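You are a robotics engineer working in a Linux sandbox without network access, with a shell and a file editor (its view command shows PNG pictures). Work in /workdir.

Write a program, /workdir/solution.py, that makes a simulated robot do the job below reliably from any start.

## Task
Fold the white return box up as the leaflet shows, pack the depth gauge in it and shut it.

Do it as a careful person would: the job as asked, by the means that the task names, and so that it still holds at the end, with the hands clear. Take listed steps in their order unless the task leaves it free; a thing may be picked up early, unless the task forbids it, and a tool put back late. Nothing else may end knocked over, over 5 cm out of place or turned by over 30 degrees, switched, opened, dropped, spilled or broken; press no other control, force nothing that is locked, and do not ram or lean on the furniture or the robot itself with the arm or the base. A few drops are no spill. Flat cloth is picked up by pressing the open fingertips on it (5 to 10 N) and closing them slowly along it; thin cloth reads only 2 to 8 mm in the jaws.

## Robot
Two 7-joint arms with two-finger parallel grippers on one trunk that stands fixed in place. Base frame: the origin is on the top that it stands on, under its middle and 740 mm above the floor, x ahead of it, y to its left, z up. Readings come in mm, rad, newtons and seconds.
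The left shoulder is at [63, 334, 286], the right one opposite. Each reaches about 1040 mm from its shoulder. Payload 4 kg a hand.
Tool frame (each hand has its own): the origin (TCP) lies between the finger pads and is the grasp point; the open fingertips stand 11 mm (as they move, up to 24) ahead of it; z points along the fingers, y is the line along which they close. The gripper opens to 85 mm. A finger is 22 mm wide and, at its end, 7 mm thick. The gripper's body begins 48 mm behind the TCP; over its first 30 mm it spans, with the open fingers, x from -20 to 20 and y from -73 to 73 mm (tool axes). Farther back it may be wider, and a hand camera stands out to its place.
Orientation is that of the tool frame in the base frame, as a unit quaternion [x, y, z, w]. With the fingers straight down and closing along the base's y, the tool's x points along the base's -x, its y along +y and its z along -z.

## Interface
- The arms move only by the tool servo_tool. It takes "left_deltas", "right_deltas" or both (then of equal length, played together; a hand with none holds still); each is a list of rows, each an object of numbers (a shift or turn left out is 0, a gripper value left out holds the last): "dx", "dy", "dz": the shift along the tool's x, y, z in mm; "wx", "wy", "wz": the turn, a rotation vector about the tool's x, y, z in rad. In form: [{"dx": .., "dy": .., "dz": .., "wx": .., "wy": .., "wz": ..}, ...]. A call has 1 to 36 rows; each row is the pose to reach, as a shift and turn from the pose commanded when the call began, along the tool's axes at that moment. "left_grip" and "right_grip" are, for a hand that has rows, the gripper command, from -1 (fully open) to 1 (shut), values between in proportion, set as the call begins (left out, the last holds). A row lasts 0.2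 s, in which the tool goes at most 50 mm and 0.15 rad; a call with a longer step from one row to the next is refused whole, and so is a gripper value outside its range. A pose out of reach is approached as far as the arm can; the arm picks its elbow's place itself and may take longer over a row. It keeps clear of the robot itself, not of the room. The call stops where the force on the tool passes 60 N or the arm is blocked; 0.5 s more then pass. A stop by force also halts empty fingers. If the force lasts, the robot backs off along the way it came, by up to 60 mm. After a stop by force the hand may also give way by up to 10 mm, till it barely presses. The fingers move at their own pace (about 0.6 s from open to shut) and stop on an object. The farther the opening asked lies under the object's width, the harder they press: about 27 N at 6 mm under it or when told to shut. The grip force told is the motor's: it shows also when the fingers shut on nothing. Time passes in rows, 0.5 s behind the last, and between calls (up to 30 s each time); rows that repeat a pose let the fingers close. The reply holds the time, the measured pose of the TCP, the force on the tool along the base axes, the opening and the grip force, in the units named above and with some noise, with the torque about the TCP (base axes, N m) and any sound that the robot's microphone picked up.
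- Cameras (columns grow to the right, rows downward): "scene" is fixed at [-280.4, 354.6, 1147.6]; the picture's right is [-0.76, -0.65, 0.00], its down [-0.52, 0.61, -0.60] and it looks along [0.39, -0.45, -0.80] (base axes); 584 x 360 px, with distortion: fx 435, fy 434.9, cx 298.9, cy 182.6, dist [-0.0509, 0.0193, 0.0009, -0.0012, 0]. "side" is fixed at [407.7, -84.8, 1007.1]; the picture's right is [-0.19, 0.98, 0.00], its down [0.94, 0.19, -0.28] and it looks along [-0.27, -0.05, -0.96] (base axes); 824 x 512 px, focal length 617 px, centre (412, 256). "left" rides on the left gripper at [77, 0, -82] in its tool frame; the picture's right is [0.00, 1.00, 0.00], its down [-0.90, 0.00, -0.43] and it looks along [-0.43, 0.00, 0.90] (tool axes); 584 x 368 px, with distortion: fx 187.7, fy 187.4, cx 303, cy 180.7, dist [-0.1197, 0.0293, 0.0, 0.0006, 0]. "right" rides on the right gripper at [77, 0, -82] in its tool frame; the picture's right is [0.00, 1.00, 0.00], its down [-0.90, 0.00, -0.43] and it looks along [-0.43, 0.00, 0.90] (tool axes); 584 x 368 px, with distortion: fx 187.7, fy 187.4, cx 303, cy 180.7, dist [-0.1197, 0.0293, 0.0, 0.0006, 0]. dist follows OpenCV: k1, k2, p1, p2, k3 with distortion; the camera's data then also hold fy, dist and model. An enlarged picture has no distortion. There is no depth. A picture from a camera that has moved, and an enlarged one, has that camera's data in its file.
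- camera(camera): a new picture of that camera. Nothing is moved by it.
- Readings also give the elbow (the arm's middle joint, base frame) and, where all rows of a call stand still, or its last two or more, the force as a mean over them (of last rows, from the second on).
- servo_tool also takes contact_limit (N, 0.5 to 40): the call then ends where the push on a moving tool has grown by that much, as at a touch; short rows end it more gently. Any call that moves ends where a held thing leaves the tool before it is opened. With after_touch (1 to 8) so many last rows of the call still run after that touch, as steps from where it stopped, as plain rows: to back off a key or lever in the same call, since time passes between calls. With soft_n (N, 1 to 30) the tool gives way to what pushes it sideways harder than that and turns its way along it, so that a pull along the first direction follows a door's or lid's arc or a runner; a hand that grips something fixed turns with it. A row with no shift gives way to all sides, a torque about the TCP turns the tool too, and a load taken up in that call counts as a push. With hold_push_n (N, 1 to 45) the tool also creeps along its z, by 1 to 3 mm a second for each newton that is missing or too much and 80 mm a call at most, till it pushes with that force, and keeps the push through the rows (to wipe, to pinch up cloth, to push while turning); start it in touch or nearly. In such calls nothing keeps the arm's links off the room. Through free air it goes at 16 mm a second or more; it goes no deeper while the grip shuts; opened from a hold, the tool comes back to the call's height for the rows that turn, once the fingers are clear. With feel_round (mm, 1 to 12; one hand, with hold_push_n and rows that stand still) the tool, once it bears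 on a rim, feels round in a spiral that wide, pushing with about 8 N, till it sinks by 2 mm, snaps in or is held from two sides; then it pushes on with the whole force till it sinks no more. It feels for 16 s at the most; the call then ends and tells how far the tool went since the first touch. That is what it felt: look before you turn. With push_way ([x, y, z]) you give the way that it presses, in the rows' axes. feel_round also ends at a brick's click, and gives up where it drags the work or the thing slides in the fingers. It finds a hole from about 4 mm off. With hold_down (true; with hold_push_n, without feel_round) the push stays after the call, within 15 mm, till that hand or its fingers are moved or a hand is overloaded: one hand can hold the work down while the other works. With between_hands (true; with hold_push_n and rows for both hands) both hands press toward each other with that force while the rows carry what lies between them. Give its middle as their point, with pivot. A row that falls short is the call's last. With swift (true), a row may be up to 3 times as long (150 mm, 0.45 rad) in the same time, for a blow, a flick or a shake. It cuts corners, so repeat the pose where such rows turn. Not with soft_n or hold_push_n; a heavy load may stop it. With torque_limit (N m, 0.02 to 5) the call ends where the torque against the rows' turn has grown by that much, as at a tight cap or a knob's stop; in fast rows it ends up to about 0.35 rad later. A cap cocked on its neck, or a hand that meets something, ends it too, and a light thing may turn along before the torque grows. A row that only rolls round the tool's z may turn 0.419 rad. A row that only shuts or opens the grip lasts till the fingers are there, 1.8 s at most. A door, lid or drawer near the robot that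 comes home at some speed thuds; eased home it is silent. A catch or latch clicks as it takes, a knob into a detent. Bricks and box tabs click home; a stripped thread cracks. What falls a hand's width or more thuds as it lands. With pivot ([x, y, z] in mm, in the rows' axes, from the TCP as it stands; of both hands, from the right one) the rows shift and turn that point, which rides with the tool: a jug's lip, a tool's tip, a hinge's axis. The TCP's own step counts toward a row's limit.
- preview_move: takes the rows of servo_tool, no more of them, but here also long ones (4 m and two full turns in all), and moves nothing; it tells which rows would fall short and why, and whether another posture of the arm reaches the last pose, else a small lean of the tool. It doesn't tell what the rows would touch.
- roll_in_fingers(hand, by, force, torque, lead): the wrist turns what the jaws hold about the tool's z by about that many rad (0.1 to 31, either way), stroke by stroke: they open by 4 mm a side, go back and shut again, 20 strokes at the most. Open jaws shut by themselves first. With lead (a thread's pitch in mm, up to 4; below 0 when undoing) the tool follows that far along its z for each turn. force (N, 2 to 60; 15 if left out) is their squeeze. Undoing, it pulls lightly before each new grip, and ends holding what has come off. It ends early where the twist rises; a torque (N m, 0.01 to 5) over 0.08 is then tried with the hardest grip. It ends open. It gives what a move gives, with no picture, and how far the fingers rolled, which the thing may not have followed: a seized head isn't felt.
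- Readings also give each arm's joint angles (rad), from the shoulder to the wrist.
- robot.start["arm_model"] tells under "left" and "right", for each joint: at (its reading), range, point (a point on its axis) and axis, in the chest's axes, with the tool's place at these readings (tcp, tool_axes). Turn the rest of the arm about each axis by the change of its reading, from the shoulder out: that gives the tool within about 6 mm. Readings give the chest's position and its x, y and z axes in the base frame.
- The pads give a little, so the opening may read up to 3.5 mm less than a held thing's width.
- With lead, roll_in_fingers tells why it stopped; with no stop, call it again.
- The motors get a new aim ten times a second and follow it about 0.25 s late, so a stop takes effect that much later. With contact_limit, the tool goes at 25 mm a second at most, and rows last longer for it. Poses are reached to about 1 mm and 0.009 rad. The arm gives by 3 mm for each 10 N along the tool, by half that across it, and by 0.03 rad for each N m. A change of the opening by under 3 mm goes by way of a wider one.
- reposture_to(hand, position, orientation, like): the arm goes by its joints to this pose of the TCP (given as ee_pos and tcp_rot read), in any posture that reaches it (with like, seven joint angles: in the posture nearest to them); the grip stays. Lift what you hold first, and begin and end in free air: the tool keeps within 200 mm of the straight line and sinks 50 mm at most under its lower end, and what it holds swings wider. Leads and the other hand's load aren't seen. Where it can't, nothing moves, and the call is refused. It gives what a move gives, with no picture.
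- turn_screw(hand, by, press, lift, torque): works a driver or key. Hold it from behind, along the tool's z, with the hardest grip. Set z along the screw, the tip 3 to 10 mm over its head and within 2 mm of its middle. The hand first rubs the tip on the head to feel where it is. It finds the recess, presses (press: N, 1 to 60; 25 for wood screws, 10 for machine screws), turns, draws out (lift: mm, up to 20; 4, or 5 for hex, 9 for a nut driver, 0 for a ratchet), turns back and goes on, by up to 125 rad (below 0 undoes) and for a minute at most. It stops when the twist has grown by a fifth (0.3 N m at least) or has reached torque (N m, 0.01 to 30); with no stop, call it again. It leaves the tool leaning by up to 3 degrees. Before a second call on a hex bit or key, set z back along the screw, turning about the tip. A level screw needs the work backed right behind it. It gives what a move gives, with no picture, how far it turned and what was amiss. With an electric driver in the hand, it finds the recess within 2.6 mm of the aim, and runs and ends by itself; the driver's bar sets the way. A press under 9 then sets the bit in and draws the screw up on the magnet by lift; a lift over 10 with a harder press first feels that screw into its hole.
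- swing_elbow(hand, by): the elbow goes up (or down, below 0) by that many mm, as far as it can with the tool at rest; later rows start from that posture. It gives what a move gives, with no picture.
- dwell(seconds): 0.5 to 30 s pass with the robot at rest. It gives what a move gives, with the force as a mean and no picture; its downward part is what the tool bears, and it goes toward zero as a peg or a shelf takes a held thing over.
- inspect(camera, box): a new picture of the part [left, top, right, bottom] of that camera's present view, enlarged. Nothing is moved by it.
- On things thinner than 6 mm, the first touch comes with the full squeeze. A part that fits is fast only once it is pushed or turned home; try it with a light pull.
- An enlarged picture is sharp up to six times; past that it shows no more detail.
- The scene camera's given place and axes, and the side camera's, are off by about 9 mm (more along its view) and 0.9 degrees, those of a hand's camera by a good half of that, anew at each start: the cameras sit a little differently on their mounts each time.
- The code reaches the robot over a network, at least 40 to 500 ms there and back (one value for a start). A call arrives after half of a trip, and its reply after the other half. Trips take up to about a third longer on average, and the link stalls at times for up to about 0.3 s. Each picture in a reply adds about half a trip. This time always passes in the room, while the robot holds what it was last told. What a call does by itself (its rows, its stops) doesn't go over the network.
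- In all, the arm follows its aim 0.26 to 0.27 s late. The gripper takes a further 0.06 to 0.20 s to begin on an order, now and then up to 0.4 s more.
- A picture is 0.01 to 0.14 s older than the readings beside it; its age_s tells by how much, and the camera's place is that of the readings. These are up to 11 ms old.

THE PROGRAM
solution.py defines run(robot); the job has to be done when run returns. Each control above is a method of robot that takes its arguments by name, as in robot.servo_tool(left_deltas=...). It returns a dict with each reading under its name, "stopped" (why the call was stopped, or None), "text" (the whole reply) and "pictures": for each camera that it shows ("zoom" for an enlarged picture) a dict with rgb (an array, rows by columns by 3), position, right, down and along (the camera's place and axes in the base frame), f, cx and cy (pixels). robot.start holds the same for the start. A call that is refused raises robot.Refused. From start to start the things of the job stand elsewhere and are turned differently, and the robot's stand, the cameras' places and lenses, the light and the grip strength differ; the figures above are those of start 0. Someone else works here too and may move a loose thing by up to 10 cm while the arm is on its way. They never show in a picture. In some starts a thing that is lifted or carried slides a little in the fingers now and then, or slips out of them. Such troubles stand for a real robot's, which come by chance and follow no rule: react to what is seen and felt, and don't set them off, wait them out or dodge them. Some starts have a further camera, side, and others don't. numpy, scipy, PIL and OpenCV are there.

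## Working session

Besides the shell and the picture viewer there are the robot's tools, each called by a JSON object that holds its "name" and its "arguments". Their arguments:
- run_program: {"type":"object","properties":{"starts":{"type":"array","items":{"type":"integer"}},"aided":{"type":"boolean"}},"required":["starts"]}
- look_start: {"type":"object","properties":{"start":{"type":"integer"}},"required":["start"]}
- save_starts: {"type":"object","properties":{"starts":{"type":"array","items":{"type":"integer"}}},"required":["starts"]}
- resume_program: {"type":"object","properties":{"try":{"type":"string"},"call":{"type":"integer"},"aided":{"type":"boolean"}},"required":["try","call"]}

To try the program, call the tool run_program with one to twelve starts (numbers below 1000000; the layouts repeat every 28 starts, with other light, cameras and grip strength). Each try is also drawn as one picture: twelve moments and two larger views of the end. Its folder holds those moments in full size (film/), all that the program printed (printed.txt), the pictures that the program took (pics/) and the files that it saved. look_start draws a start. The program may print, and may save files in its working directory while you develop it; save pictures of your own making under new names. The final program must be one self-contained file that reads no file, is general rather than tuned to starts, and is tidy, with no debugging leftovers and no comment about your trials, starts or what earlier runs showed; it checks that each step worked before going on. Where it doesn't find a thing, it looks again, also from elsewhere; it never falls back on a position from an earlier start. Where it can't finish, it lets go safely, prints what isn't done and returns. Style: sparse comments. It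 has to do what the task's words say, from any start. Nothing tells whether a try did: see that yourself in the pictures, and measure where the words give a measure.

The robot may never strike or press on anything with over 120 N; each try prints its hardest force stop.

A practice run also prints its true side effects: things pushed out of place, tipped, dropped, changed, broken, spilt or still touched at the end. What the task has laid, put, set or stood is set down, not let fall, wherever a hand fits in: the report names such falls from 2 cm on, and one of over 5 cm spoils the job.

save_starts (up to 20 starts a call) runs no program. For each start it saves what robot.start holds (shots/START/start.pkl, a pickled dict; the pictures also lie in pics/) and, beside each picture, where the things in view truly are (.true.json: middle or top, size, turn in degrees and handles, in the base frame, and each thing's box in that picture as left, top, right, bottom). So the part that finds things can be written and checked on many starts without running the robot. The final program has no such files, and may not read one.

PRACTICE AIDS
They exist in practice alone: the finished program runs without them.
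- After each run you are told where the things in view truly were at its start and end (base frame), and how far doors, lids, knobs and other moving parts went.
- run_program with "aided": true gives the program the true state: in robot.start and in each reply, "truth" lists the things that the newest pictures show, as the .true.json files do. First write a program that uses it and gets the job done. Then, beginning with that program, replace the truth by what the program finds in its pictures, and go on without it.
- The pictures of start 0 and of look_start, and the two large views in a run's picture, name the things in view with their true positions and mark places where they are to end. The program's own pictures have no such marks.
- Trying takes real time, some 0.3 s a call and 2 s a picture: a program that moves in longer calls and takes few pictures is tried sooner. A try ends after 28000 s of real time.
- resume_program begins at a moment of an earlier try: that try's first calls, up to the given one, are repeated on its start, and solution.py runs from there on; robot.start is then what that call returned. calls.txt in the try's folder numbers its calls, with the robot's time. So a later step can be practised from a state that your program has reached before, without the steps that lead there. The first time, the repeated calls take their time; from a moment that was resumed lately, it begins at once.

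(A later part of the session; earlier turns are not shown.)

{"name": "run_program", "arguments": {"starts": [1008,1009,1010,1011,1012,1013,1014,1015,1016,1018,1019,1021]}}

```text
start 1008: the program ran to its end; ended at 878 s after 425 calls; force stops 0; side effects: none; picture: runs/089_start1008/film.png
truly, at the start (base frame, mm): white return box middle [188.0, -146.0, 2.0], turned 67.0 degrees; depth gauge middle [163.0, 56.0, 10.0], turned -146.0 degrees; white return box inside top [186.0, -145.0, 3.0], turned 67.0 degrees; white return box right front ear middle [303.0, -86.0, 2.0], turned to -0.0 degrees (shut 90.0, open 0.0); white return box right side middle [228.0, -53.0, 2.0], turned to 0.0 degrees (shut 90.0, open 0.0); white return box inner wall middle [304.0, -196.0, 2.0], turned to 0.0 degrees (shut 90.0, open 0.0); white return box wall top middle [284.0, -187.0, 2.0], turned to -0.0 degrees (shut 90.0, open 0.0); white return box front wall middle [263.0, -178.0, 2.0], turned to -0.0 degrees (shut 90.0, open 0.0); white return box right back ear middle [154.0, -22.0, 2.0], turned to 0.0 degrees (shut 90.0, open 0.0); white return box back wall middle [113.0, -114.0, 2.0], turned to -0.0 degrees (shut 90.0, open 0.0); white return box left front ear middle [224.0, -271.0, 2.0], turned to -0.0 degrees (shut 90.0, open 0.0); white return box right lid wing middle [77.0, 1.0, 2.0], turned to 0.0 degrees (shut 90.0, open 0.0); white return box left side middle [148.0, -239.0, 2.0], turned to 0.0 degrees (shut 90.0, open 0.0); white return box lid middle [43.0, -84.0, 2.0], turned to -0.0 degrees (shut 90.0, open 0.0); white return box left back ear middle [74.0, -207.0, 2.0], turned to 0.0 degrees (shut 90.0, open 0.0)
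truly, at the end (base frame, mm): white return box middle [295.0, -6.0, 2.0], turned -11.0 degrees; depth gauge middle [290.0, -8.0, 13.0], turned 169.0 degrees; white return box inside top [296.0, -4.0, 3.0], turned -11.0 degrees; white return box lid middle [296.0, -1.0, 38.0], turned to 91.7 degrees (shut 90.0, open 0.0); white return box wall top middle [284.0, -63.0, 41.0], turned to 83.3 degrees (shut 90.0, open 0.0); white return box back wall middle [307.0, 54.0, 21.0], turned to 90.6 degrees (shut 90.0, open 0.0); white return box inner wall middle [285.0, -59.0, 22.0], turned to 95.6 degrees (shut 90.0, open 0.0); white return box front wall middle [283.0, -66.0, 21.0], turned to 89.2 degrees (shut 90.0, open 0.0); white return box right lid wing middle [372.0, -19.0, 24.0], turned to 87.0 degrees (shut 90.0, open 0.0); white return box left lid wing middle [220.0, 12.0, 24.0], turned to 87.0 degrees (shut 90.0, open 0.0); white return box right back ear middle [365.0, 40.0, 21.0], turned to 90.0 degrees (shut 90.0, open 0.0); white return box left back ear middle [249.0, 63.0, 21.0], turned to 90.0 degrees (shut 90.0, open 0.0); white return box right side middle [376.0, -22.0, 21.0], turned to 89.2 degrees (shut 90.0, open 0.0); white return box left side middle [215.0, 10.0, 21.0], turned to 89.2 degrees (shut 90.0, open 0.0); white return box right front ear middle [340.0, -74.0, 21.0], turned to 89.5 degrees (shut 90.0, open 0.0); white return box left front ear middle [227.0, -52.0, 21.0], turned to 89.5 degrees (shut 90.0, open 0.0)
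truly, parts that move: white return box right front ear turns from 90 (shut) to 0 (open) degrees: -0 at the start, -38.4 to 149.1 on the way, 89.5 at the end; white return box right side turns from 90 (shut) to 0 (open) degrees: 0 at the start, 0 to 149.6 on the way, 89.2 at the end; white return box inner wall turns from 90 (shut) to 0 (open) degrees: 0 at the start, 0 to 109.9 on the way, 95.6 at the end; white return box wall top turns from 90 (shut) to 0 (open) degrees: -0 at the start, -0 to 142.1 on the way, 83.3 at the end; white return box front wall turns from 90 (shut) to 0 (open) degrees: -0 at the start, -0.1 to 90.8 on the way, 89.2 at the end; white return box right back ear turns from 90 (shut) to 0 (open) degrees: 0 at the start, -38.3 to 148.8 on the way, 90 at the end; white return box back wall turns from 90 (shut) to 0 (open) degrees: -0 at the start, -0.2 to 90.7 on the way, 90.6 at the end; white return box left front ear turns from 90 (shut) to 0 (open) degrees: -0 at the start, -70.3 to 152 on the way, 89.5 at the end
The box is folded, packed and shut.

start 1009: the program ran to its end; ended at 827 s after 412 calls; force stops 0; side effects: none; picture: runs/089_start1009/film.png
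truly, at the start (base frame, mm): white return box middle [190.0, -22.0, 2.0], turned 69.0 degrees; depth gauge middle [229.0, 151.0, 10.0], turned -1.0 degrees; white return box inside top [189.0, -22.0, 3.0], turned 69.0 degrees; white return box inner wall middle [308.0, -68.0, 2.0], turned to 0.0 degrees (shut 90.0, open 0.0); white return box wall top middle [287.0, -60.0, 2.0], turned to -0.0 degrees (shut 90.0, open 0.0); white return box front wall middle [266.0, -52.0, 2.0], turned to -0.0 degrees (shut 90.0, open 0.0); white return box right front ear middle [304.0, 42.0, 2.0], turned to -0.0 degrees (shut 90.0, open 0.0); white return box left front ear middle [230.0, -146.0, 2.0], turned to -0.0 degrees (shut 90.0, open 0.0); white return box right side middle [227.0, 72.0, 2.0], turned to 0.0 degrees (shut 90.0, open 0.0); white return box left side middle [153.0, -116.0, 2.0], turned to 0.0 degrees (shut 90.0, open 0.0)
truly, at the end (base frame, mm): white return box middle [297.0, 7.0, 2.0], turned -169.0 degrees; depth gauge middle [298.0, 13.0, 13.0], turned 11.0 degrees; white return box inside top [298.0, 5.0, 3.0], turned -169.0 degrees; white return box lid middle [298.0, 3.0, 39.0], turned to 91.3 degrees (shut 90.0, open 0.0); white return box wall top middle [286.0, 65.0, 41.0], turned to 83.9 degrees (shut 90.0, open 0.0); white return box back wall middle [309.0, -53.0, 21.0], turned to 90.6 degrees (shut 90.0, open 0.0); white return box lid flap middle [288.0, 58.0, 21.0], turned to 89.0 degrees (shut 90.0, open 0.0); white return box inner wall middle [287.0, 61.0, 22.0], turned to 95.0 degrees (shut 90.0, open 0.0); white return box left lid wing middle [374.0, 19.0, 24.0], turned to 87.0 degrees (shut 90.0, open 0.0); white return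 box front wall middle [286.0, 68.0, 21.0], turned to 89.2 degrees (shut 90.0, open 0.0); white return box right lid wing middle [221.0, -10.0, 24.0], turned to 87.0 degrees (shut 90.0, open 0.0); white return box left back ear middle [367.0, -39.0, 21.0], turned to 90.0 degrees (shut 90.0, open 0.0); white return box right back ear middle [250.0, -61.0, 21.0], turned to 90.0 degrees (shut 90.0, open 0.0); white return box left side middle [378.0, 22.0, 21.0], turned to 89.1 degrees (shut 90.0, open 0.0); white return box right side middle [217.0, -8.0, 21.0], turned to 89.1 degrees (shut 90.0, open 0.0); white return box left front ear middle [343.0, 75.0, 21.0], turned to 89.5 degrees (shut 90.0, open 0.0)
truly, parts that move: white return box inner wall turns from 90 (shut) to 0 (open) degrees: 0 at the start, 0 to 109.4 on the way, 95 at the end; white return box wall top turns from 90 (shut) to 0 (open) degrees: -0 at the start, -0 to 140.8 on the way, 83.9 at the end; white return box front wall turns from 90 (shut) to 0 (open) degrees: -0 at the start, -0.1 to 90.7 on the way, 89.2 at the end; white return box right front ear turns from 90 (shut) to 0 (open) degrees: -0 at the start, -69.1 to 146.8 on the way, 89.5 at the end; white return box left front ear turns from 90 (shut) to 0 (open) degrees: -0 at the start, -71.2 to 150.1 on the way, 89.5 at the end; white return box right side turns from 90 (shut) to 0 (open) degrees: 0 at the start, 0 to 158.2 on the way, 89.1 at the end; white return box left side turns from 90 (shut) to 0 (open) degrees: 0 at the start, 0 to 158.7 on the way, 89.1 at the end; white return box right back ear turns from 90 (shut) to 0 (open) degrees: 0 at the start, -69.1 to 150.8 on the way, 90 at the end
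right side: the gauge has slid in the fingers and touches the table
The box is folded, packed and shut.

start 1010: the program ran to its end; ended at 979 s after 441 calls; force stops 0; side effects: none; picture: runs/089_start1010/film.png
truly, at the start (base frame, mm): white return box middle [101.0, -92.0, 2.0], turned 57.0 degrees; depth gauge middle [252.0, 84.0, 10.0], turned -45.0 degrees; white return box inside top [100.0, -91.0, 3.0], turned 57.0 degrees; white return box right front ear middle [225.0, -53.0, 2.0], turned to -0.0 degrees (shut 90.0, open 0.0); white return box right side middle [157.0, -8.0, 2.0], turned to 0.0 degrees (shut 90.0, open 0.0); white return box inner wall middle [207.0, -162.0, 2.0], turned to 0.0 degrees (shut 90.0, open 0.0); white return box wall top middle [188.0, -150.0, 2.0], turned to -0.0 degrees (shut 90.0, open 0.0); white return box front wall middle [169.0, -137.0, 2.0], turned to -0.0 degrees (shut 90.0, open 0.0)
truly, at the end (base frame, mm): white return box middle [337.0, 167.0, 2.0], turned -160.0 degrees; depth gauge middle [336.0, 168.0, 13.0], turned 21.0 degrees; white return box inside top [338.0, 165.0, 3.0], turned -160.0 degrees; white return box lid middle [339.0, 163.0, 40.0], turned to 90.0 degrees (shut 90.0, open 0.0); white return box wall top middle [317.0, 222.0, 41.0], turned to 82.4 degrees (shut 90.0, open 0.0); white return box lid flap middle [319.0, 215.0, 24.0], turned to 90.3 degrees (shut 90.0, open 0.0); white return box back wall middle [359.0, 109.0, 21.0], turned to 90.6 degrees (shut 90.0, open 0.0); white return box inner wall middle [318.0, 218.0, 22.0], turned to 96.5 degrees (shut 90.0, open 0.0); white return box left lid wing middle [411.0, 192.0, 26.0], turned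 to 86.9 degrees (shut 90.0, open 0.0); white return box right lid wing middle [265.0, 138.0, 26.0], turned to 86.9 degrees (shut 90.0, open 0.0); white return box front wall middle [316.0, 225.0, 21.0], turned to 89.3 degrees (shut 90.0, open 0.0); white return box left back ear middle [413.0, 133.0, 21.0], turned to 90.0 degrees (shut 90.0, open 0.0); white return box left side middle [414.0, 196.0, 21.0], turned to 88.9 degrees (shut 90.0, open 0.0); white return box right side middle [261.0, 138.0, 21.0], turned to 88.9 degrees (shut 90.0, open 0.0); white return box left front ear middle [371.0, 242.0, 21.0], turned to 89.5 degrees (shut 90.0, open 0.0); white return box right front ear middle [263.0, 202.0, 21.0], turned to 89.5 degrees (shut 90.0, open 0.0)
truly, parts that move: white return box right front ear turns from 90 (shut) to 0 (open) degrees: -0 at the start, -44 to 149.6 on the way, 89.5 at the end; white return box right side turns from 90 (shut) to 0 (open) degrees: 0 at the start, -0.1 to 151.2 on the way, 88.9 at the end; white return box inner wall turns from 90 (shut) to 0 (open) degrees: 0 at the start, 0 to 106.8 on the way, 96.5 at the end; white return box wall top turns from 90 (shut) to 0 (open) degrees: -0 at the start, -0 to 138.2 on the way, 82.4 at the end; white return box front wall turns from 90 (shut) to 0 (open) degrees: -0 at the start, -0.1 to 90.8 on the way, 89.3 at the end; white return box left front ear turns from 90 (shut) to 0 (open) degrees: -0 at the start, -60.2 to 151.7 on the way, 89.5 at the end; white return box right back ear turns from 90 (shut) to 0 (open) degrees: 0 at the start, -44 to 151.7 on the way, 90 at the end; white return box right lid wing turns from 90 (shut) to 0 (open) degrees: 0 at the start, 0 to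 111.7 on the way, 86.9 at the end
The box is folded, packed and shut.

start 1011: the program ran to its end; ended at 1284 s after 515 calls; force stops 0; side effects: none; picture: runs/089_start1011/film.png
truly, at the start (base frame, mm): white return box middle [154.0, -41.0, 2.0], turned -177.0 degrees; depth gauge middle [156.0, 148.0, 10.0], turned 3.0 degrees; white return box inside top [154.0, -42.0, 3.0], turned -177.0 degrees; white return box left back ear middle [258.0, -117.0, 2.0], turned to 0.0 degrees (shut 90.0, open 0.0); white return box left front ear middle [251.0, 46.0, 2.0], turned to -0.0 degrees (shut 90.0, open 0.0); white return box left lid wing middle [252.0, -196.0, 2.0], turned to 0.0 degrees (shut 90.0, open 0.0); white return box left side middle [255.0, -36.0, 2.0], turned to 0.0 degrees (shut 90.0, open 0.0); white return box inner wall middle [148.0, 86.0, 2.0], turned to 0.0 degrees (shut 90.0, open 0.0); white return box wall top middle [149.0, 63.0, 2.0], turned to -0.0 degrees (shut 90.0, open 0.0); white return box front wall middle [150.0, 41.0, 2.0], turned to -0.0 degrees (shut 90.0, open 0.0); white return box back wall middle [157.0, -122.0, 2.0], turned to -0.0 degrees (shut 90.0, open 0.0); white return box lid middle [161.0, -198.0, 2.0], turned to -0.0 degrees (shut 90.0, open 0.0); white return box lid flap middle [164.0, -269.0, 2.0], turned to 0.0 degrees (shut 90.0, open 0.0)
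truly, at the end (base frame, mm): white return box middle [256.0, 32.0, 2.0], turned -22.0 degrees; depth gauge middle [254.0, 30.0, 13.0], turned -22.0 degrees; white return box inside top [256.0, 34.0, 3.0], turned -22.0 degrees; white return box lid middle [257.0, 37.0, 39.0], turned to 90.6 degrees (shut 90.0, open 0.0); white return box wall top middle [234.0, -22.0, 41.0], turned to 87.5 degrees (shut 90.0, open 0.0); white return box back wall middle [278.0, 89.0, 21.0], turned to 90.6 degrees (shut 90.0, open 0.0); white return box lid flap middle [236.0, -16.0, 23.0], turned to 89.7 degrees (shut 90.0, open 0.0); white return box inner wall middle [235.0, -19.0, 22.0], turned to 91.4 degrees (shut 90.0, open 0.0); white return box front wall middle [233.0, -25.0, 21.0], turned to 89.2 degrees (shut 90.0, open 0.0); white return box left lid wing middle [184.0, 63.0, 25.0], turned to 86.9 degrees (shut 90.0, open 0.0); white return box right back ear middle [332.0, 64.0, 21.0], turned to 90.0 degrees (shut 90.0, open 0.0); white return box right side middle [332.0, 2.0, 21.0], turned to 89.0 degrees (shut 90.0, open 0.0); white return box left back ear middle [222.0, 108.0, 21.0], turned to 90.0 degrees (shut 90.0, open 0.0); white return box left side middle [180.0, 63.0, 21.0], turned to 89.0 degrees (shut 90.0, open 0.0); white return box right front ear middle [287.0, -43.0, 21.0], turned to 89.5 degrees (shut 90.0, open 0.0); white return box left front ear middle [180.0, -1.0, 21.0], turned to 89.5 degrees (shut 90.0, open 0.0)
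truly, parts that move: white return box left back ear turns from 90 (shut) to 0 (open) degrees: 0 at the start, -69.6 to 151.5 on the way, 90 at the end; white return box left front ear turns from 90 (shut) to 0 (open) degrees: -0 at the start, -69.6 to 150.6 on the way, 89.5 at the end; white return box left lid wing turns from 90 (shut) to 0 (open) degrees: 0 at the start, -0.1 to 112.6 on the way, 86.9 at the end; white return box left side turns from 90 (shut) to 0 (open) degrees: 0 at the start, -0.1 to 158.2 on the way, 89 at the end; white return box inner wall turns from 90 (shut) to 0 (open) degrees: 0 at the start, 0 to 104.3 on the way, 91.4 at the end; white return box wall top turns from 90 (shut) to 0 (open) degrees: -0 at the start, -0 to 141.3 on the way, 87.5 at the end; white return box front wall turns from 90 (shut) to 0 (open) degrees: -0 at the start, -0 to 90.8 on the way, 89.2 at the end; white return box back wall turns from 90 (shut) to 0 (open) degrees: -0 at the start, -0.2 to 90.7 on the way, 90.6 at the end
crease of the flap: stopped in row 4 (right hand): the arm was blocked (hand on something outside); the commanded pose is now the measured one
The box is folded, packed and shut.

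start 1012: the program ran to its end; ended at 999 s after 486 calls; force stops 0; side effects: none; picture: runs/089_start1012/film.png
truly, at the start (base frame, mm): white return box middle [253.0, -36.0, 2.0], turned 101.0 degrees; depth gauge middle [195.0, 183.0, 10.0], turned 16.0 degrees; white return box inside top [251.0, -36.0, 3.0], turned 101.0 degrees; white return box left front ear middle [353.0, -119.0, 2.0], turned to -0.0 degrees (shut 90.0, open 0.0); white return box inner wall middle [377.0, -11.0, 2.0], turned to -0.0 degrees (shut 90.0, open 0.0); white return box wall top middle [355.0, -15.0, 2.0], turned to -0.0 degrees (shut 90.0, open 0.0); white return box front wall middle [332.0, -20.0, 2.0], turned to -0.0 degrees (shut 90.0, open 0.0); white return box left side middle [273.0, -135.0, 2.0], turned to 0.0 degrees (shut 90.0, open 0.0); white return box right front ear middle [314.0, 79.0, 2.0], turned to -0.0 degrees (shut 90.0, open 0.0); white return box left back ear middle [194.0, -151.0, 2.0], turned to 0.0 degrees (shut 90.0, open 0.0); white return box right side middle [233.0, 63.0, 2.0], turned to 0.0 degrees (shut 90.0, open 0.0); white return box back wall middle [173.0, -52.0, 2.0], turned to -0.0 degrees (shut 90.0, open 0.0); white return box left lid wing middle [114.0, -157.0, 2.0], turned to 0.0 degrees (shut 90.0, open 0.0); white return box right back ear middle [154.0, 47.0, 2.0], turned to 0.0 degrees (shut 90.0, open 0.0); white return box lid middle [99.0, -67.0, 2.0], turned to -0.0 degrees (shut 90.0, open 0.0)
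truly, at the end (base frame, mm): white return box middle [259.0, 39.0, 2.0], turned -21.0 degrees; depth gauge middle [259.0, 38.0, 13.0], turned 160.0 degrees; white return box inside top [260.0, 40.0, 3.0], turned -21.0 degrees; white return box lid middle [261.0, 43.0, 38.0], turned to 91.5 degrees (shut 90.0, open 0.0); white return box wall top middle [238.0, -16.0, 41.0], turned to 83.9 degrees (shut 90.0, open 0.0); white return box back wall middle [281.0, 96.0, 21.0], turned to 90.6 degrees (shut 90.0, open 0.0); white return box lid flap middle [241.0, -9.0, 21.0], turned to 88.9 degrees (shut 90.0, open 0.0); white return box inner wall middle [240.0, -12.0, 22.0], turned to 95.0 degrees (shut 90.0, open 0.0); white return box front wall middle [237.0, -19.0, 21.0], turned to 89.2 degrees (shut 90.0, open 0.0); white return box left lid wing middle [187.0, 69.0, 24.0], turned to 87.0 degrees (shut 90.0, open 0.0); white return box right lid wing middle [333.0, 14.0, 24.0], turned to 87.0 degrees (shut 90.0, open 0.0); white return box left back ear middle [224.0, 114.0, 21.0], turned to 90.0 degrees (shut 90.0, open 0.0); white return box right back ear middle [335.0, 72.0, 21.0], turned to 90.0 degrees (shut 90.0, open 0.0); white return box left side middle [183.0, 68.0, 21.0], turned to 89.1 degrees (shut 90.0, open 0.0); white return box right side middle [336.0, 10.0, 21.0], turned to 89.1 degrees (shut 90.0, open 0.0); white return box left front ear middle [185.0, 4.0, 21.0], turned to 89.5 degrees (shut 90.0, open 0.0)
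truly, parts that move: white return box left front ear turns from 90 (shut) to 0 (open) degrees: -0 at the start, -70.4 to 150.9 on the way, 89.5 at the end; white return box inner wall turns from 90 (shut) to 0 (open) degrees: -0 at the start, -0 to 107.9 on the way, 95 at the end; white return box wall top turns from 90 (shut) to 0 (open) degrees: -0 at the start, -0 to 139.6 on the way, 83.9 at the end; white return box front wall turns from 90 (shut) to 0 (open) degrees: -0 at the start, -0 to 90.8 on the way, 89.2 at the end; white return box left side turns from 90 (shut) to 0 (open) degrees: 0 at the start, 0 to 158.5 on the way, 89.1 at the end; white return box right front ear turns from 90 (shut) to 0 (open) degrees: -0 at the start, -68.3 to 148 on the way, 89.5 at the end; white return box left back ear turns from 90 (shut) to 0 (open) degrees: 0 at the start, -70.4 to 145.8 on the way, 90 at the end; white return box right side turns from 90 (shut) to 0 (open) degrees: 0 at the start, 0 to 158 on the way, 89.1 at the end
The box is folded, packed and shut.

start 1013: the program ran to its end; ended at 1049 s after 466 calls; force stops 1, the hardest at 60 N; side effects: none; picture: runs/089_start1013/film.png
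truly, at the start (base frame, mm): white return box middle [144.0, -106.0, 2.0], turned 93.0 degrees; depth gauge middle [183.0, 172.0, 10.0], turned 33.0 degrees; white return box inside top [142.0, -106.0, 3.0], turned 93.0 degrees; white return box left front ear middle [232.0, -202.0, 2.0], turned to -0.0 degrees (shut 90.0, open 0.0); white return box right front ear middle [221.0, 0.0, 2.0], turned to -0.0 degrees (shut 90.0, open 0.0); white return box inner wall middle [270.0, -99.0, 2.0], turned to 0.0 degrees (shut 90.0, open 0.0); white return box wall top middle [248.0, -100.0, 2.0], turned to -0.0 degrees (shut 90.0, open 0.0); white return box front wall middle [225.0, -101.0, 2.0], turned to -0.0 degrees (shut 90.0, open 0.0)
truly, at the end (base frame, mm): white return box middle [359.0, 200.0, 2.0], turned -150.0 degrees; depth gauge middle [358.0, 205.0, 13.0], turned 31.0 degrees; white return box inside top [360.0, 199.0, 3.0], turned -150.0 degrees; white return box lid middle [361.0, 196.0, 39.0], turned to 91.3 degrees (shut 90.0, open 0.0); white return box wall top middle [329.0, 251.0, 41.0], turned to 86.0 degrees (shut 90.0, open 0.0); white return box lid flap middle [333.0, 245.0, 22.0], turned to 89.1 degrees (shut 90.0, open 0.0); white return box inner wall middle [331.0, 248.0, 22.0], turned to 92.9 degrees (shut 90.0, open 0.0); white return box back wall middle [390.0, 147.0, 21.0], turned to 90.6 degrees (shut 90.0, open 0.0); white return box front wall middle [328.0, 254.0, 21.0], turned to 89.2 degrees (shut 90.0, open 0.0); white return box left lid wing middle [427.0, 237.0, 24.0], turned to 87.0 degrees (shut 90.0, open 0.0); white return box right lid wing middle [293.0, 159.0, 24.0], turned to 87.0 degrees (shut 90.0, open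 0.0); white return box left side middle [430.0, 242.0, 21.0], turned to 89.1 degrees (shut 90.0, open 0.0); white return box left back ear middle [440.0, 180.0, 21.0], turned to 90.0 degrees (shut 90.0, open 0.0); white return box left front ear middle [379.0, 280.0, 21.0], turned to 89.5 degrees (shut 90.0, open 0.0); white return box right side middle [288.0, 159.0, 21.0], turned to 89.1 degrees (shut 90.0, open 0.0); white return box right front ear middle [280.0, 222.0, 21.0], turned to 89.5 degrees (shut 90.0, open 0.0)
truly, parts that move: white return box left front ear turns from 90 (shut) to 0 (open) degrees: -0 at the start, -42.3 to 148.1 on the way, 89.5 at the end; white return box right front ear turns from 90 (shut) to 0 (open) degrees: -0 at the start, -31.7 to 149.7 on the way, 89.5 at the end; white return box inner wall turns from 90 (shut) to 0 (open) degrees: 0 at the start, 0 to 108.2 on the way, 92.9 at the end; white return box wall top turns from 90 (shut) to 0 (open) degrees: -0 at the start, -0 to 140.3 on the way, 86 at the end; white return box front wall turns from 90 (shut) to 0 (open) degrees: -0 at the start, -0 to 90.9 on the way, 89.2 at the end; white return box left side turns from 90 (shut) to 0 (open) degrees: 0 at the start, 0 to 150.6 on the way, 89.1 at the end; white return box left back ear turns from 90 (shut) to 0 (open) degrees: 0 at the start, -42.3 to 150.2 on the way, 90 at the end; white return box right side turns from 90 (shut) to 0 (open) degrees: 0 at the start, 0 to 147.8 on the way, 89.1 at the end
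left side: stopped in row 4 (right hand): the force on the tool passed its limit at 60 N (the readings are from after the stop); the commanded pose is now the measured one
The box is folded, packed and shut.

start 1014: the program ran to its end; ended at 957 s after 479 calls; force stops 0; side effects: none; picture: runs/089_start1014/film.png
truly, at the start (base frame, mm): white return box middle [269.0, -367.0, 2.0], turned -42.0 degrees; depth gauge middle [458.0, -470.0, 10.0], turned -96.0 degrees; white return box inside top [270.0, -366.0, 3.0], turned -42.0 degrees; leaflet middle [589.0, -150.0, 133.0], turned -39.0 degrees; white return box left lid wing middle [307.0, -188.0, 2.0], turned to 0.0 degrees (shut 90.0, open 0.0); white return box lid flap middle [421.0, -196.0, 2.0], turned to 0.0 degrees (shut 90.0, open 0.0); white return box lid middle [373.0, -250.0, 2.0], turned to -0.0 degrees (shut 90.0, open 0.0); white return box right front ear middle [289.0, -496.0, 2.0], turned to -0.0 degrees (shut 90.0, open 0.0); white return box right side middle [344.0, -435.0, 2.0], turned to 0.0 degrees (shut 90.0, open 0.0); white return box left back ear middle [247.0, -240.0, 2.0], turned to 0.0 degrees (shut 90.0, open 0.0); white return box right back ear middle [398.0, -374.0, 2.0], turned to 0.0 degrees (shut 90.0, open 0.0); white return box back wall middle [323.0, -307.0, 2.0], turned to -0.0 degrees (shut 90.0, open 0.0); white return box right lid wing middle [443.0, -309.0, 2.0], turned to 0.0 degrees (shut 90.0, open 0.0); white return box front wall middle [215.0, -428.0, 2.0], turned to -0.0 degrees (shut 90.0, open 0.0); white return box wall top middle [200.0, -445.0, 2.0], turned to -0.0 degrees (shut 90.0, open 0.0); white return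 box inner wall middle [185.0, -462.0, 2.0], turned to 0.0 degrees (shut 90.0, open 0.0)
truly, at the end (base frame, mm): white return box middle [341.0, -259.0, 2.0], turned -180.0 degrees; depth gauge middle [253.0, 0.0, 10.0], turned -90.0 degrees; white return box inside top [341.0, -261.0, 3.0], turned -180.0 degrees; white return box wall top middle [341.0, -200.0, 41.0], turned to 83.8 degrees (shut 90.0, open 0.0); white return box inner wall middle [341.0, -204.0, 22.0], turned to 95.1 degrees (shut 90.0, open 0.0); white return box front wall middle [341.0, -197.0, 21.0], turned to 89.2 degrees (shut 90.0, open 0.0); white return box right front ear middle [284.0, -201.0, 21.0], turned to 89.5 degrees (shut 90.0, open 0.0); white return box left front ear middle [399.0, -200.0, 21.0], turned to 89.5 degrees (shut 90.0, open 0.0); white return box right side middle [260.0, -259.0, 21.0], turned to 89.9 degrees (shut 90.0, open 0.0); white return box left side middle [423.0, -259.0, 21.0], turned to 89.5 degrees (shut 90.0, open 0.0); white return box right back ear middle [282.0, -320.0, 21.0], turned to 82.3 degrees (shut 90.0, open 0.0); white return box left back ear middle [401.0, -320.0, 21.0], turned to 81.3 degrees (shut 90.0, open 0.0); white return box back wall middle [342.0, -340.0, 2.0], turned to 0.0 degrees (shut 90.0, open 0.0); white return box left lid wing middle [432.0, -418.0, 7.0], turned to 24.6 degrees (shut 90.0, open 0.0); white return box lid middle [342.0, -416.0, 2.0], turned to 0.0 degrees (shut 90.0, open 0.0); white return box right lid wing middle [258.0, -419.0, 14.0], turned to 58.7 degrees (shut 90.0, open 0.0)
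truly, parts that move: white return box left lid wing turns from 90 (shut) to 0 (open) degrees: 0 at the start, -0.1 to 111.6 on the way, 24.6 at the end; white return box lid flap turns from 90 (shut) to 0 (open) degrees: 0 at the start, 0 to 126.5 on the way, 67.3 at the end; white return box lid turns from 90 (shut) to 0 (open) degrees: -0 at the start, -0.4 to 0.2 on the way, 0 at the end; white return box right front ear turns from 90 (shut) to 0 (open) degrees: -0 at the start, -64.3 to 150.2 on the way, 89.5 at the end; white return box right side turns from 90 (shut) to 0 (open) degrees: 0 at the start, 0 to 157.1 on the way, 89.9 at the end; white return box left back ear turns from 90 (shut) to 0 (open) degrees: 0 at the start, -47.5 to 150.2 on the way, 81.3 at the end; white return box right back ear turns from 90 (shut) to 0 (open) degrees: 0 at the start, -64.3 to 152.4 on the way, 82.3 at the end; white return box back wall turns from 90 (shut) to 0 (open) degrees: -0 at the start, -0.2 to 1.3 on the way, 0 at the end
Stopped: dev abort. Not done: lid off the table, back wall, depth gauge, wings, flap and lid.

start 1015: the program ran to its end; ended at 975 s after 473 calls; force stops 0; side effects: none; picture: runs/089_start1015/film.png
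truly, at the start (base frame, mm): white return box middle [190.0, -243.0, 2.0], turned -68.0 degrees; depth gauge middle [268.0, -431.0, 10.0], turned -139.0 degrees; white return box inside top [192.0, -243.0, 3.0], turned -68.0 degrees; leaflet middle [365.0, 59.0, 133.0], turned -42.0 degrees; white return box lid flap middle [403.0, -159.0, 2.0], turned to 0.0 degrees (shut 90.0, open 0.0); white return box lid middle [336.0, -186.0, 2.0], turned to -0.0 degrees (shut 90.0, open 0.0); white return box left lid wing middle [305.0, -100.0, 2.0], turned to 0.0 degrees (shut 90.0, open 0.0); white return box right back ear middle [302.0, -308.0, 2.0], turned to 0.0 degrees (shut 90.0, open 0.0); white return box right lid wing middle [372.0, -269.0, 2.0], turned to 0.0 degrees (shut 90.0, open 0.0); white return box right side middle [227.0, -337.0, 2.0], turned to 0.0 degrees (shut 90.0, open 0.0); white return box back wall middle [266.0, -213.0, 2.0], turned to -0.0 degrees (shut 90.0, open 0.0); white return box left back ear middle [228.0, -120.0, 2.0], turned to 0.0 degrees (shut 90.0, open 0.0); white return box right front ear middle [151.0, -368.0, 2.0], turned to -0.0 degrees (shut 90.0, open 0.0)
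truly, at the end (base frame, mm): white return box middle [390.0, -263.0, 2.0], turned 61.0 degrees; depth gauge middle [390.0, -268.0, 13.0], turned -120.0 degrees; white return box inside top [388.0, -262.0, 3.0], turned 61.0 degrees; white return box lid middle [386.0, -260.0, 41.0], turned to 89.4 degrees (shut 90.0, open 0.0); white return box wall top middle [441.0, -291.0, 41.0], turned to 83.5 degrees (shut 90.0, open 0.0); white return box lid flap middle [435.0, -288.0, 25.0], turned to 90.9 degrees (shut 90.0, open 0.0); white return box back wall middle [336.0, -233.0, 21.0], turned to 90.6 degrees (shut 90.0, open 0.0); white return box inner wall middle [438.0, -290.0, 22.0], turned to 95.4 degrees (shut 90.0, open 0.0); white return box right lid wing middle [426.0, -194.0, 26.0], turned to 86.8 degrees (shut 90.0, open 0.0); white return box left lid wing middle [350.0, -329.0, 26.0], turned to 86.8 degrees (shut 90.0, open 0.0); white return box front wall middle [444.0, -293.0, 21.0], turned to 89.2 degrees (shut 90.0, open 0.0); white return box right back ear middle [368.0, -182.0, 21.0], turned to 90.0 degrees (shut 90.0, open 0.0); white return box left back ear middle [310.0, -286.0, 21.0], turned to 90.0 degrees (shut 90.0, open 0.0); white return box right side middle [430.0, -191.0, 21.0], turned to 88.8 degrees (shut 90.0, open 0.0); white return box left side middle [350.0, -334.0, 21.0], turned to 88.8 degrees (shut 90.0, open 0.0); white return box left front ear middle [412.0, -342.0, 21.0], turned to 89.5 degrees (shut 90.0, open 0.0)
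truly, parts that move: white return box lid flap turns from 90 (shut) to 0 (open) degrees: 0 at the start, -0.1 to 132.2 on the way, 90.9 at the end; white return box lid turns from 90 (shut) to 0 (open) degrees: -0 at the start, -2.5 to 89.4 on the way, 89.4 at the end; white return box left lid wing turns from 90 (shut) to 0 (open) degrees: 0 at the start, 0 to 117 on the way, 86.8 at the end; white return box right back ear turns from 90 (shut) to 0 (open) degrees: 0 at the start, -50.3 to 151.3 on the way, 90 at the end; white return box right lid wing turns from 90 (shut) to 0 (open) degrees: 0 at the start, 0 to 113.8 on the way, 86.8 at the end; white return box right side turns from 90 (shut) to 0 (open) degrees: 0 at the start, 0 to 152.9 on the way, 88.8 at the end; white return box back wall turns from 90 (shut) to 0 (open) degrees: -0 at the start, -0.2 to 90.7 on the way, 90.6 at the end; white return box left back ear turns from 90 (shut) to 0 (open) degrees: 0 at the start, -29 to 150.3 on the way, 90 at the end
The box is folded, packed and shut.

start 1016: the program ran to its end; ended at 1065 s after 527 calls; force stops 0; side effects: none; picture: runs/089_start1016/film.png
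truly, at the start (base frame, mm): white return box middle [192.0, 88.0, 2.0], turned -13.0 degrees; depth gauge middle [314.0, -98.0, 10.0], turned -61.0 degrees; white return box inside top [193.0, 90.0, 3.0], turned -13.0 degrees; leaflet middle [519.0, 96.0, 133.0], turned -94.0 degrees; white return box right lid wing middle [317.0, 224.0, 2.0], turned to 0.0 degrees (shut 90.0, open 0.0); white return box lid flap middle [243.0, 312.0, 2.0], turned to 0.0 degrees (shut 90.0, open 0.0); white return box right back ear middle [309.0, 145.0, 2.0], turned to 0.0 degrees (shut 90.0, open 0.0); white return box lid middle [227.0, 242.0, 2.0], turned to -0.0 degrees (shut 90.0, open 0.0); white return box right front ear middle [273.0, -14.0, 2.0], turned to -0.0 degrees (shut 90.0, open 0.0); white return box right side middle [291.0, 66.0, 2.0], turned to 0.0 degrees (shut 90.0, open 0.0); white return box back wall middle [210.0, 168.0, 2.0], turned to -0.0 degrees (shut 90.0, open 0.0); white return box inner wall middle [164.0, -35.0, 2.0], turned to 0.0 degrees (shut 90.0, open 0.0); white return box left lid wing middle [139.0, 264.0, 2.0], turned to 0.0 degrees (shut 90.0, open 0.0); white return box wall top middle [169.0, -13.0, 2.0], turned to -0.0 degrees (shut 90.0, open 0.0); white return box front wall middle [174.0, 9.0, 2.0], turned to -0.0 degrees (shut 90.0, open 0.0); white return box left back ear middle [112.0, 189.0, 2.0], turned to 0.0 degrees (shut 90.0, open 0.0)
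truly, at the end (base frame, mm): white return box middle [341.0, -200.0, 2.0], turned 170.0 degrees; depth gauge middle [302.0, 450.0, 10.0], turned -90.0 degrees; white return box inside top [341.0, -201.0, 3.0], turned 170.0 degrees; white return box wall top middle [351.0, -142.0, 41.0], turned to 84.3 degrees (shut 90.0, open 0.0); white return box inner wall middle [350.0, -146.0, 22.0], turned to 94.6 degrees (shut 90.0, open 0.0); white return box front wall middle [352.0, -139.0, 21.0], turned to 89.2 degrees (shut 90.0, open 0.0); white return box right front ear middle [294.0, -132.0, 22.0], turned to 89.5 degrees (shut 90.0, open 0.0); white return box left front ear middle [408.0, -152.0, 21.0], turned to 89.5 degrees (shut 90.0, open 0.0); white return box right side middle [260.0, -185.0, 21.0], turned to 88.5 degrees (shut 90.0, open 0.0); white return box left side middle [421.0, -214.0, 21.0], turned to 89.6 degrees (shut 90.0, open 0.0); white return box right back ear middle [271.0, -250.0, 21.0], turned to 80.7 degrees (shut 90.0, open 0.0); white return box left back ear middle [389.0, -270.0, 21.0], turned to 83.1 degrees (shut 90.0, open 0.0); white return box back wall middle [327.0, -280.0, 2.0], turned to 0.0 degrees (shut 90.0, open 0.0); white return box left lid wing middle [401.0, -372.0, 8.0], turned to 28.2 degrees (shut 90.0, open 0.0); white return box lid middle [314.0, -354.0, 2.0], turned to -0.0 degrees (shut 90.0, open 0.0); white return box right lid wing middle [230.0, -342.0, 14.0], turned to 58.3 degrees (shut 90.0, open 0.0)
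truly, parts that move: white return box right lid wing turns from 90 (shut) to 0 (open) degrees: 0 at the start, 0 to 110.5 on the way, 58.3 at the end; white return box lid flap turns from 90 (shut) to 0 (open) degrees: 0 at the start, 0 to 121.5 on the way, 64.3 at the end; white return box right back ear turns from 90 (shut) to 0 (open) degrees: 0 at the start, -68.4 to 149 on the way, 80.7 at the end; white return box lid turns from 90 (shut) to 0 (open) degrees: -0 at the start, -0.2 to 0.2 on the way, -0 at the end; white return box right front ear turns from 90 (shut) to 0 (open) degrees: -0 at the start, -68.4 to 151.2 on the way, 89.5 at the end; white return box right side turns from 90 (shut) to 0 (open) degrees: 0 at the start, -0.1 to 158.2 on the way, 88.5 at the end; white return box back wall turns from 90 (shut) to 0 (open) degrees: -0 at the start, -0.2 to 1 on the way, 0 at the end; white return box inner wall turns from 90 (shut) to 0 (open) degrees: 0 at the start, 0 to 109.2 on the way, 94.6 at the end
Stopped: dev abort. Not done: lid off the table, back wall, depth gauge, wings, flap and lid.

start 1018: the program ran to its end; ended at 853 s after 421 calls; force stops 0; side effects: none; picture: runs/089_start1018/film.png
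truly, at the start (base frame, mm): white return box middle [283.0, -125.0, 2.0], turned 61.0 degrees; depth gauge middle [203.0, 146.0, 10.0], turned -55.0 degrees; white return box inside top [282.0, -124.0, 3.0], turned 61.0 degrees; white return box right side middle [332.0, -37.0, 2.0], turned to 0.0 degrees (shut 90.0, open 0.0); white return box right front ear middle [404.0, -77.0, 2.0], turned to -0.0 degrees (shut 90.0, open 0.0); white return box inner wall middle [394.0, -186.0, 2.0], turned to -0.0 degrees (shut 90.0, open 0.0); white return box right back ear middle [262.0, 2.0, 2.0], turned to 0.0 degrees (shut 90.0, open 0.0); white return box wall top middle [375.0, -176.0, 2.0], turned to -0.0 degrees (shut 90.0, open 0.0); white return box left front ear middle [307.0, -253.0, 2.0], turned to -0.0 degrees (shut 90.0, open 0.0); white return box front wall middle [355.0, -165.0, 2.0], turned to -0.0 degrees (shut 90.0, open 0.0); white return box right lid wing middle [187.0, 32.0, 2.0], turned to 0.0 degrees (shut 90.0, open 0.0); white return box left side middle [235.0, -214.0, 2.0], turned to 0.0 degrees (shut 90.0, open 0.0); white return box back wall middle [212.0, -86.0, 2.0], turned to -0.0 degrees (shut 90.0, open 0.0); white return box lid middle [146.0, -49.0, 2.0], turned to -0.0 degrees (shut 90.0, open 0.0)
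truly, at the end (base frame, mm): white return box middle [298.0, 10.0, 2.0], turned -170.0 degrees; depth gauge middle [296.0, 16.0, 13.0], turned 10.0 degrees; white return box inside top [298.0, 8.0, 3.0], turned -170.0 degrees; white return box lid middle [299.0, 6.0, 40.0], turned to 90.4 degrees (shut 90.0, open 0.0); white return box wall top middle [288.0, 68.0, 41.0], turned to 84.4 degrees (shut 90.0, open 0.0); white return box lid flap middle [289.0, 61.0, 23.0], turned to 89.9 degrees (shut 90.0, open 0.0); white return box back wall middle [308.0, -50.0, 21.0], turned to 90.6 degrees (shut 90.0, open 0.0); white return box inner wall middle [288.0, 64.0, 22.0], turned to 94.5 degrees (shut 90.0, open 0.0); white return box right lid wing middle [222.0, -6.0, 25.0], turned to 87.1 degrees (shut 90.0, open 0.0); white return box left lid wing middle [375.0, 21.0, 25.0], turned to 86.9 degrees (shut 90.0, open 0.0); white return box front wall middle [287.0, 71.0, 21.0], turned to 89.2 degrees (shut 90.0, open 0.0); white return box right back ear middle [249.0, -57.0, 21.0], turned to 90.0 degrees (shut 90.0, open 0.0); white return box left back ear middle [366.0, -37.0, 21.0], turned to 90.0 degrees (shut 90.0, open 0.0); white return box right side middle [217.0, -4.0, 21.0], turned to 89.6 degrees (shut 90.0, open 0.0); white return box left side middle [378.0, 24.0, 21.0], turned to 89.0 degrees (shut 90.0, open 0.0); white return box left front ear middle [344.0, 78.0, 21.0], turned to 89.5 degrees (shut 90.0, open 0.0)
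truly, parts that move: white return box right side turns from 90 (shut) to 0 (open) degrees: 0 at the start, 0 to 158.7 on the way, 89.6 at the end; white return box right front ear turns from 90 (shut) to 0 (open) degrees: -0 at the start, -71 to 149.2 on the way, 89.5 at the end; white return box inner wall turns from 90 (shut) to 0 (open) degrees: -0 at the start, -0.3 to 108.9 on the way, 94.5 at the end; white return box right back ear turns from 90 (shut) to 0 (open) degrees: 0 at the start, -70.9 to 149.6 on the way, 90 at the end; white return box wall top turns from 90 (shut) to 0 (open) degrees: -0 at the start, -0 to 139.9 on the way, 84.4 at the end; white return box left front ear turns from 90 (shut) to 0 (open) degrees: -0 at the start, -73.9 to 150.6 on the way, 89.5 at the end; white return box front wall turns from 90 (shut) to 0 (open) degrees: -0 at the start, -0.1 to 90.9 on the way, 89.2 at the end; white return box right lid wing turns from 90 (shut) to 0 (open) degrees: 0 at the start, 0 to 113.7 on the way, 87.1 at the end
The box is folded, packed and shut.

start 1019: the program ran to its end; ended at 1294 s after 590 calls; force stops 0; side effects: none; picture: runs/089_start1019/film.png
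truly, at the start (base frame, mm): white return box middle [240.0, -339.0, 2.0], turned -57.0 degrees; depth gauge middle [477.0, -412.0, 10.0], turned 79.0 degrees; white return box inside top [242.0, -338.0, 3.0], turned -57.0 degrees; leaflet middle [531.0, -110.0, 133.0], turned -44.0 degrees; white return box left lid wing middle [323.0, -174.0, 2.0], turned to 0.0 degrees (shut 90.0, open 0.0); white return box lid flap middle [431.0, -212.0, 2.0], turned to 0.0 degrees (shut 90.0, open 0.0); white return box left back ear middle [252.0, -210.0, 2.0], turned to 0.0 degrees (shut 90.0, open 0.0); white return box lid middle [371.0, -252.0, 2.0], turned to -0.0 degrees (shut 90.0, open 0.0); white return box back wall middle [308.0, -294.0, 2.0], turned to -0.0 degrees (shut 90.0, open 0.0); white return box left side middle [184.0, -254.0, 2.0], turned to 0.0 degrees (shut 90.0, open 0.0); white return box right side middle [296.0, -423.0, 2.0], turned to 0.0 degrees (shut 90.0, open 0.0); white return box right back ear middle [363.0, -378.0, 2.0], turned to 0.0 degrees (shut 90.0, open 0.0); white return box right lid wing middle [424.0, -327.0, 2.0], turned to 0.0 degrees (shut 90.0, open 0.0); white return box right front ear middle [227.0, -468.0, 2.0], turned to -0.0 degrees (shut 90.0, open 0.0); white return box left front ear middle [116.0, -300.0, 2.0], turned to -0.0 degrees (shut 90.0, open 0.0)
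truly, at the end (base frame, mm): white return box middle [356.0, -398.0, 2.0], turned -119.0 degrees; depth gauge middle [353.0, -397.0, 13.0], turned 62.0 degrees; white return box inside top [358.0, -399.0, 3.0], turned -119.0 degrees; white return box lid middle [360.0, -400.0, 38.0], turned to 91.6 degrees (shut 90.0, open 0.0); white return box wall top middle [305.0, -370.0, 41.0], turned to 85.7 degrees (shut 90.0, open 0.0); white return box back wall middle [410.0, -428.0, 21.0], turned to 90.6 degrees (shut 90.0, open 0.0); white return box lid flap middle [311.0, -373.0, 21.0], turned to 88.7 degrees (shut 90.0, open 0.0); white return box inner wall middle [308.0, -372.0, 22.0], turned to 93.2 degrees (shut 90.0, open 0.0); white return box right lid wing middle [321.0, -467.0, 24.0], turned to 87.0 degrees (shut 90.0, open 0.0); white return box front wall middle [302.0, -368.0, 21.0], turned to 89.2 degrees (shut 90.0, open 0.0); white return box left lid wing middle [396.0, -331.0, 24.0], turned to 87.1 degrees (shut 90.0, open 0.0); white return box right back ear middle [379.0, -478.0, 21.0], turned to 90.0 degrees (shut 90.0, open 0.0); white return box left back ear middle [436.0, -374.0, 21.0], turned to 90.0 degrees (shut 90.0, open 0.0); white return box right side middle [317.0, -470.0, 21.0], turned to 89.2 degrees (shut 90.0, open 0.0); white return box left side middle [395.0, -327.0, 21.0], turned to 89.6 degrees (shut 90.0, open 0.0); white return box right front ear middle [277.0, -420.0, 21.0], turned to 89.5 degrees (shut 90.0, open 0.0)
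truly, parts that move: white return box left lid wing turns from 90 (shut) to 0 (open) degrees: 0 at the start, 0 to 113.7 on the way, 87.1 at the end; white return box lid flap turns from 90 (shut) to 0 (open) degrees: 0 at the start, 0 to 125.3 on the way, 88.7 at the end; white return box left back ear turns from 90 (shut) to 0 (open) degrees: 0 at the start, -44 to 151.5 on the way, 90 at the end; white return box lid turns from 90 (shut) to 0 (open) degrees: -0 at the start, -0.4 to 91.6 on the way, 91.6 at the end; white return box back wall turns from 90 (shut) to 0 (open) degrees: -0 at the start, -0.2 to 90.7 on the way, 90.6 at the end; white return box left side turns from 90 (shut) to 0 (open) degrees: 0 at the start, 0 to 151.2 on the way, 89.6 at the end; white return box right side turns from 90 (shut) to 0 (open) degrees: 0 at the start, 0 to 153.8 on the way, 89.2 at the end; white return box right back ear turns from 90 (shut) to 0 (open) degrees: 0 at the start, -53.5 to 148.8 on the way, 90 at the end
right ears: stopped in row 7 (right hand): the force on the tool changed by as much as was asked; the commanded pose now lies on the row's line, as far along as the tool got
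The box is folded, packed and shut.

start 1021: the program ran to its end; ended at 1032 s after 508 calls; force stops 0; side effects: none; picture: runs/089_start1021/film.png
truly, at the start (base frame, mm): white return box middle [214.0, -122.0, 2.0], turned 78.0 degrees; depth gauge middle [177.0, 107.0, 10.0], turned 15.0 degrees; white return box inside top [212.0, -121.0, 3.0], turned 78.0 degrees; white return box left front ear middle [273.0, -237.0, 2.0], turned to -0.0 degrees (shut 90.0, open 0.0); white return box right front ear middle [315.0, -40.0, 2.0], turned to -0.0 degrees (shut 90.0, open 0.0); white return box inner wall middle [338.0, -148.0, 2.0], turned to -0.0 degrees (shut 90.0, open 0.0); white return box wall top middle [316.0, -143.0, 2.0], turned to -0.0 degrees (shut 90.0, open 0.0); white return box front wall middle [293.0, -139.0, 2.0], turned to -0.0 degrees (shut 90.0, open 0.0); white return box left side middle [193.0, -220.0, 2.0], turned to 0.0 degrees (shut 90.0, open 0.0); white return box right side middle [235.0, -23.0, 2.0], turned to 0.0 degrees (shut 90.0, open 0.0)
truly, at the end (base frame, mm): white return box middle [256.0, 42.0, 2.0], turned -22.0 degrees; depth gauge middle [252.0, 39.0, 13.0], turned -22.0 degrees; white return box inside top [257.0, 44.0, 3.0], turned -22.0 degrees; white return box lid middle [258.0, 46.0, 37.0], turned to 92.7 degrees (shut 90.0, open 0.0); white return box wall top middle [234.0, -12.0, 41.0], turned to 84.3 degrees (shut 90.0, open 0.0); white return box inner wall middle [235.0, -9.0, 22.0], turned to 94.6 degrees (shut 90.0, open 0.0); white return box back wall middle [279.0, 99.0, 21.0], turned to 90.6 degrees (shut 90.0, open 0.0); white return box lid flap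 middle [237.0, -5.0, 19.0], turned to 87.6 degrees (shut 90.0, open 0.0); white return box front wall middle [233.0, -15.0, 21.0], turned to 89.2 degrees (shut 90.0, open 0.0); white return box right lid wing middle [329.0, 16.0, 23.0], turned to 87.1 degrees (shut 90.0, open 0.0); white return box left lid wing middle [185.0, 74.0, 23.0], turned to 87.1 degrees (shut 90.0, open 0.0); white return box right side middle [331.0, 11.0, 21.0], turned to 89.7 degrees (shut 90.0, open 0.0); white return box right back ear middle [333.0, 74.0, 21.0], turned to 90.0 degrees (shut 90.0, open 0.0); white return box left back ear middle [223.0, 118.0, 21.0], turned to 91.2 degrees (shut 90.0, open 0.0); white return box left side middle [180.0, 73.0, 21.0], turned to 89.5 degrees (shut 90.0, open 0.0); white return box left front ear middle [181.0, 10.0, 21.0], turned to 89.5 degrees (shut 90.0, open 0.0)
truly, parts that move: white return box left front ear turns from 90 (shut) to 0 (open) degrees: -0 at the start, -68.3 to 152.4 on the way, 89.5 at the end; white return box right front ear turns from 90 (shut) to 0 (open) degrees: -0 at the start, -70.3 to 153.2 on the way, 89.5 at the end; white return box inner wall turns from 90 (shut) to 0 (open) degrees: -0 at the start, -0 to 108.6 on the way, 94.6 at the end; white return box wall top turns from 90 (shut) to 0 (open) degrees: -0 at the start, -0 to 139.1 on the way, 84.3 at the end; white return box front wall turns from 90 (shut) to 0 (open) degrees: -0 at the start, -0.1 to 90.7 on the way, 89.2 at the end; white return box left side turns from 90 (shut) to 0 (open) degrees: 0 at the start, 0 to 158.1 on the way, 89.5 at the end; white return box right side turns from 90 (shut) to 0 (open) degrees: 0 at the start, -0.1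 to 158.4 on the way, 89.7 at the end; white return box left back ear turns from 90 (shut) to 0 (open) degrees: 0 at the start, -68.3 to 144.1 on the way, 91.2 at the end
The box is folded, packed and shut.
```

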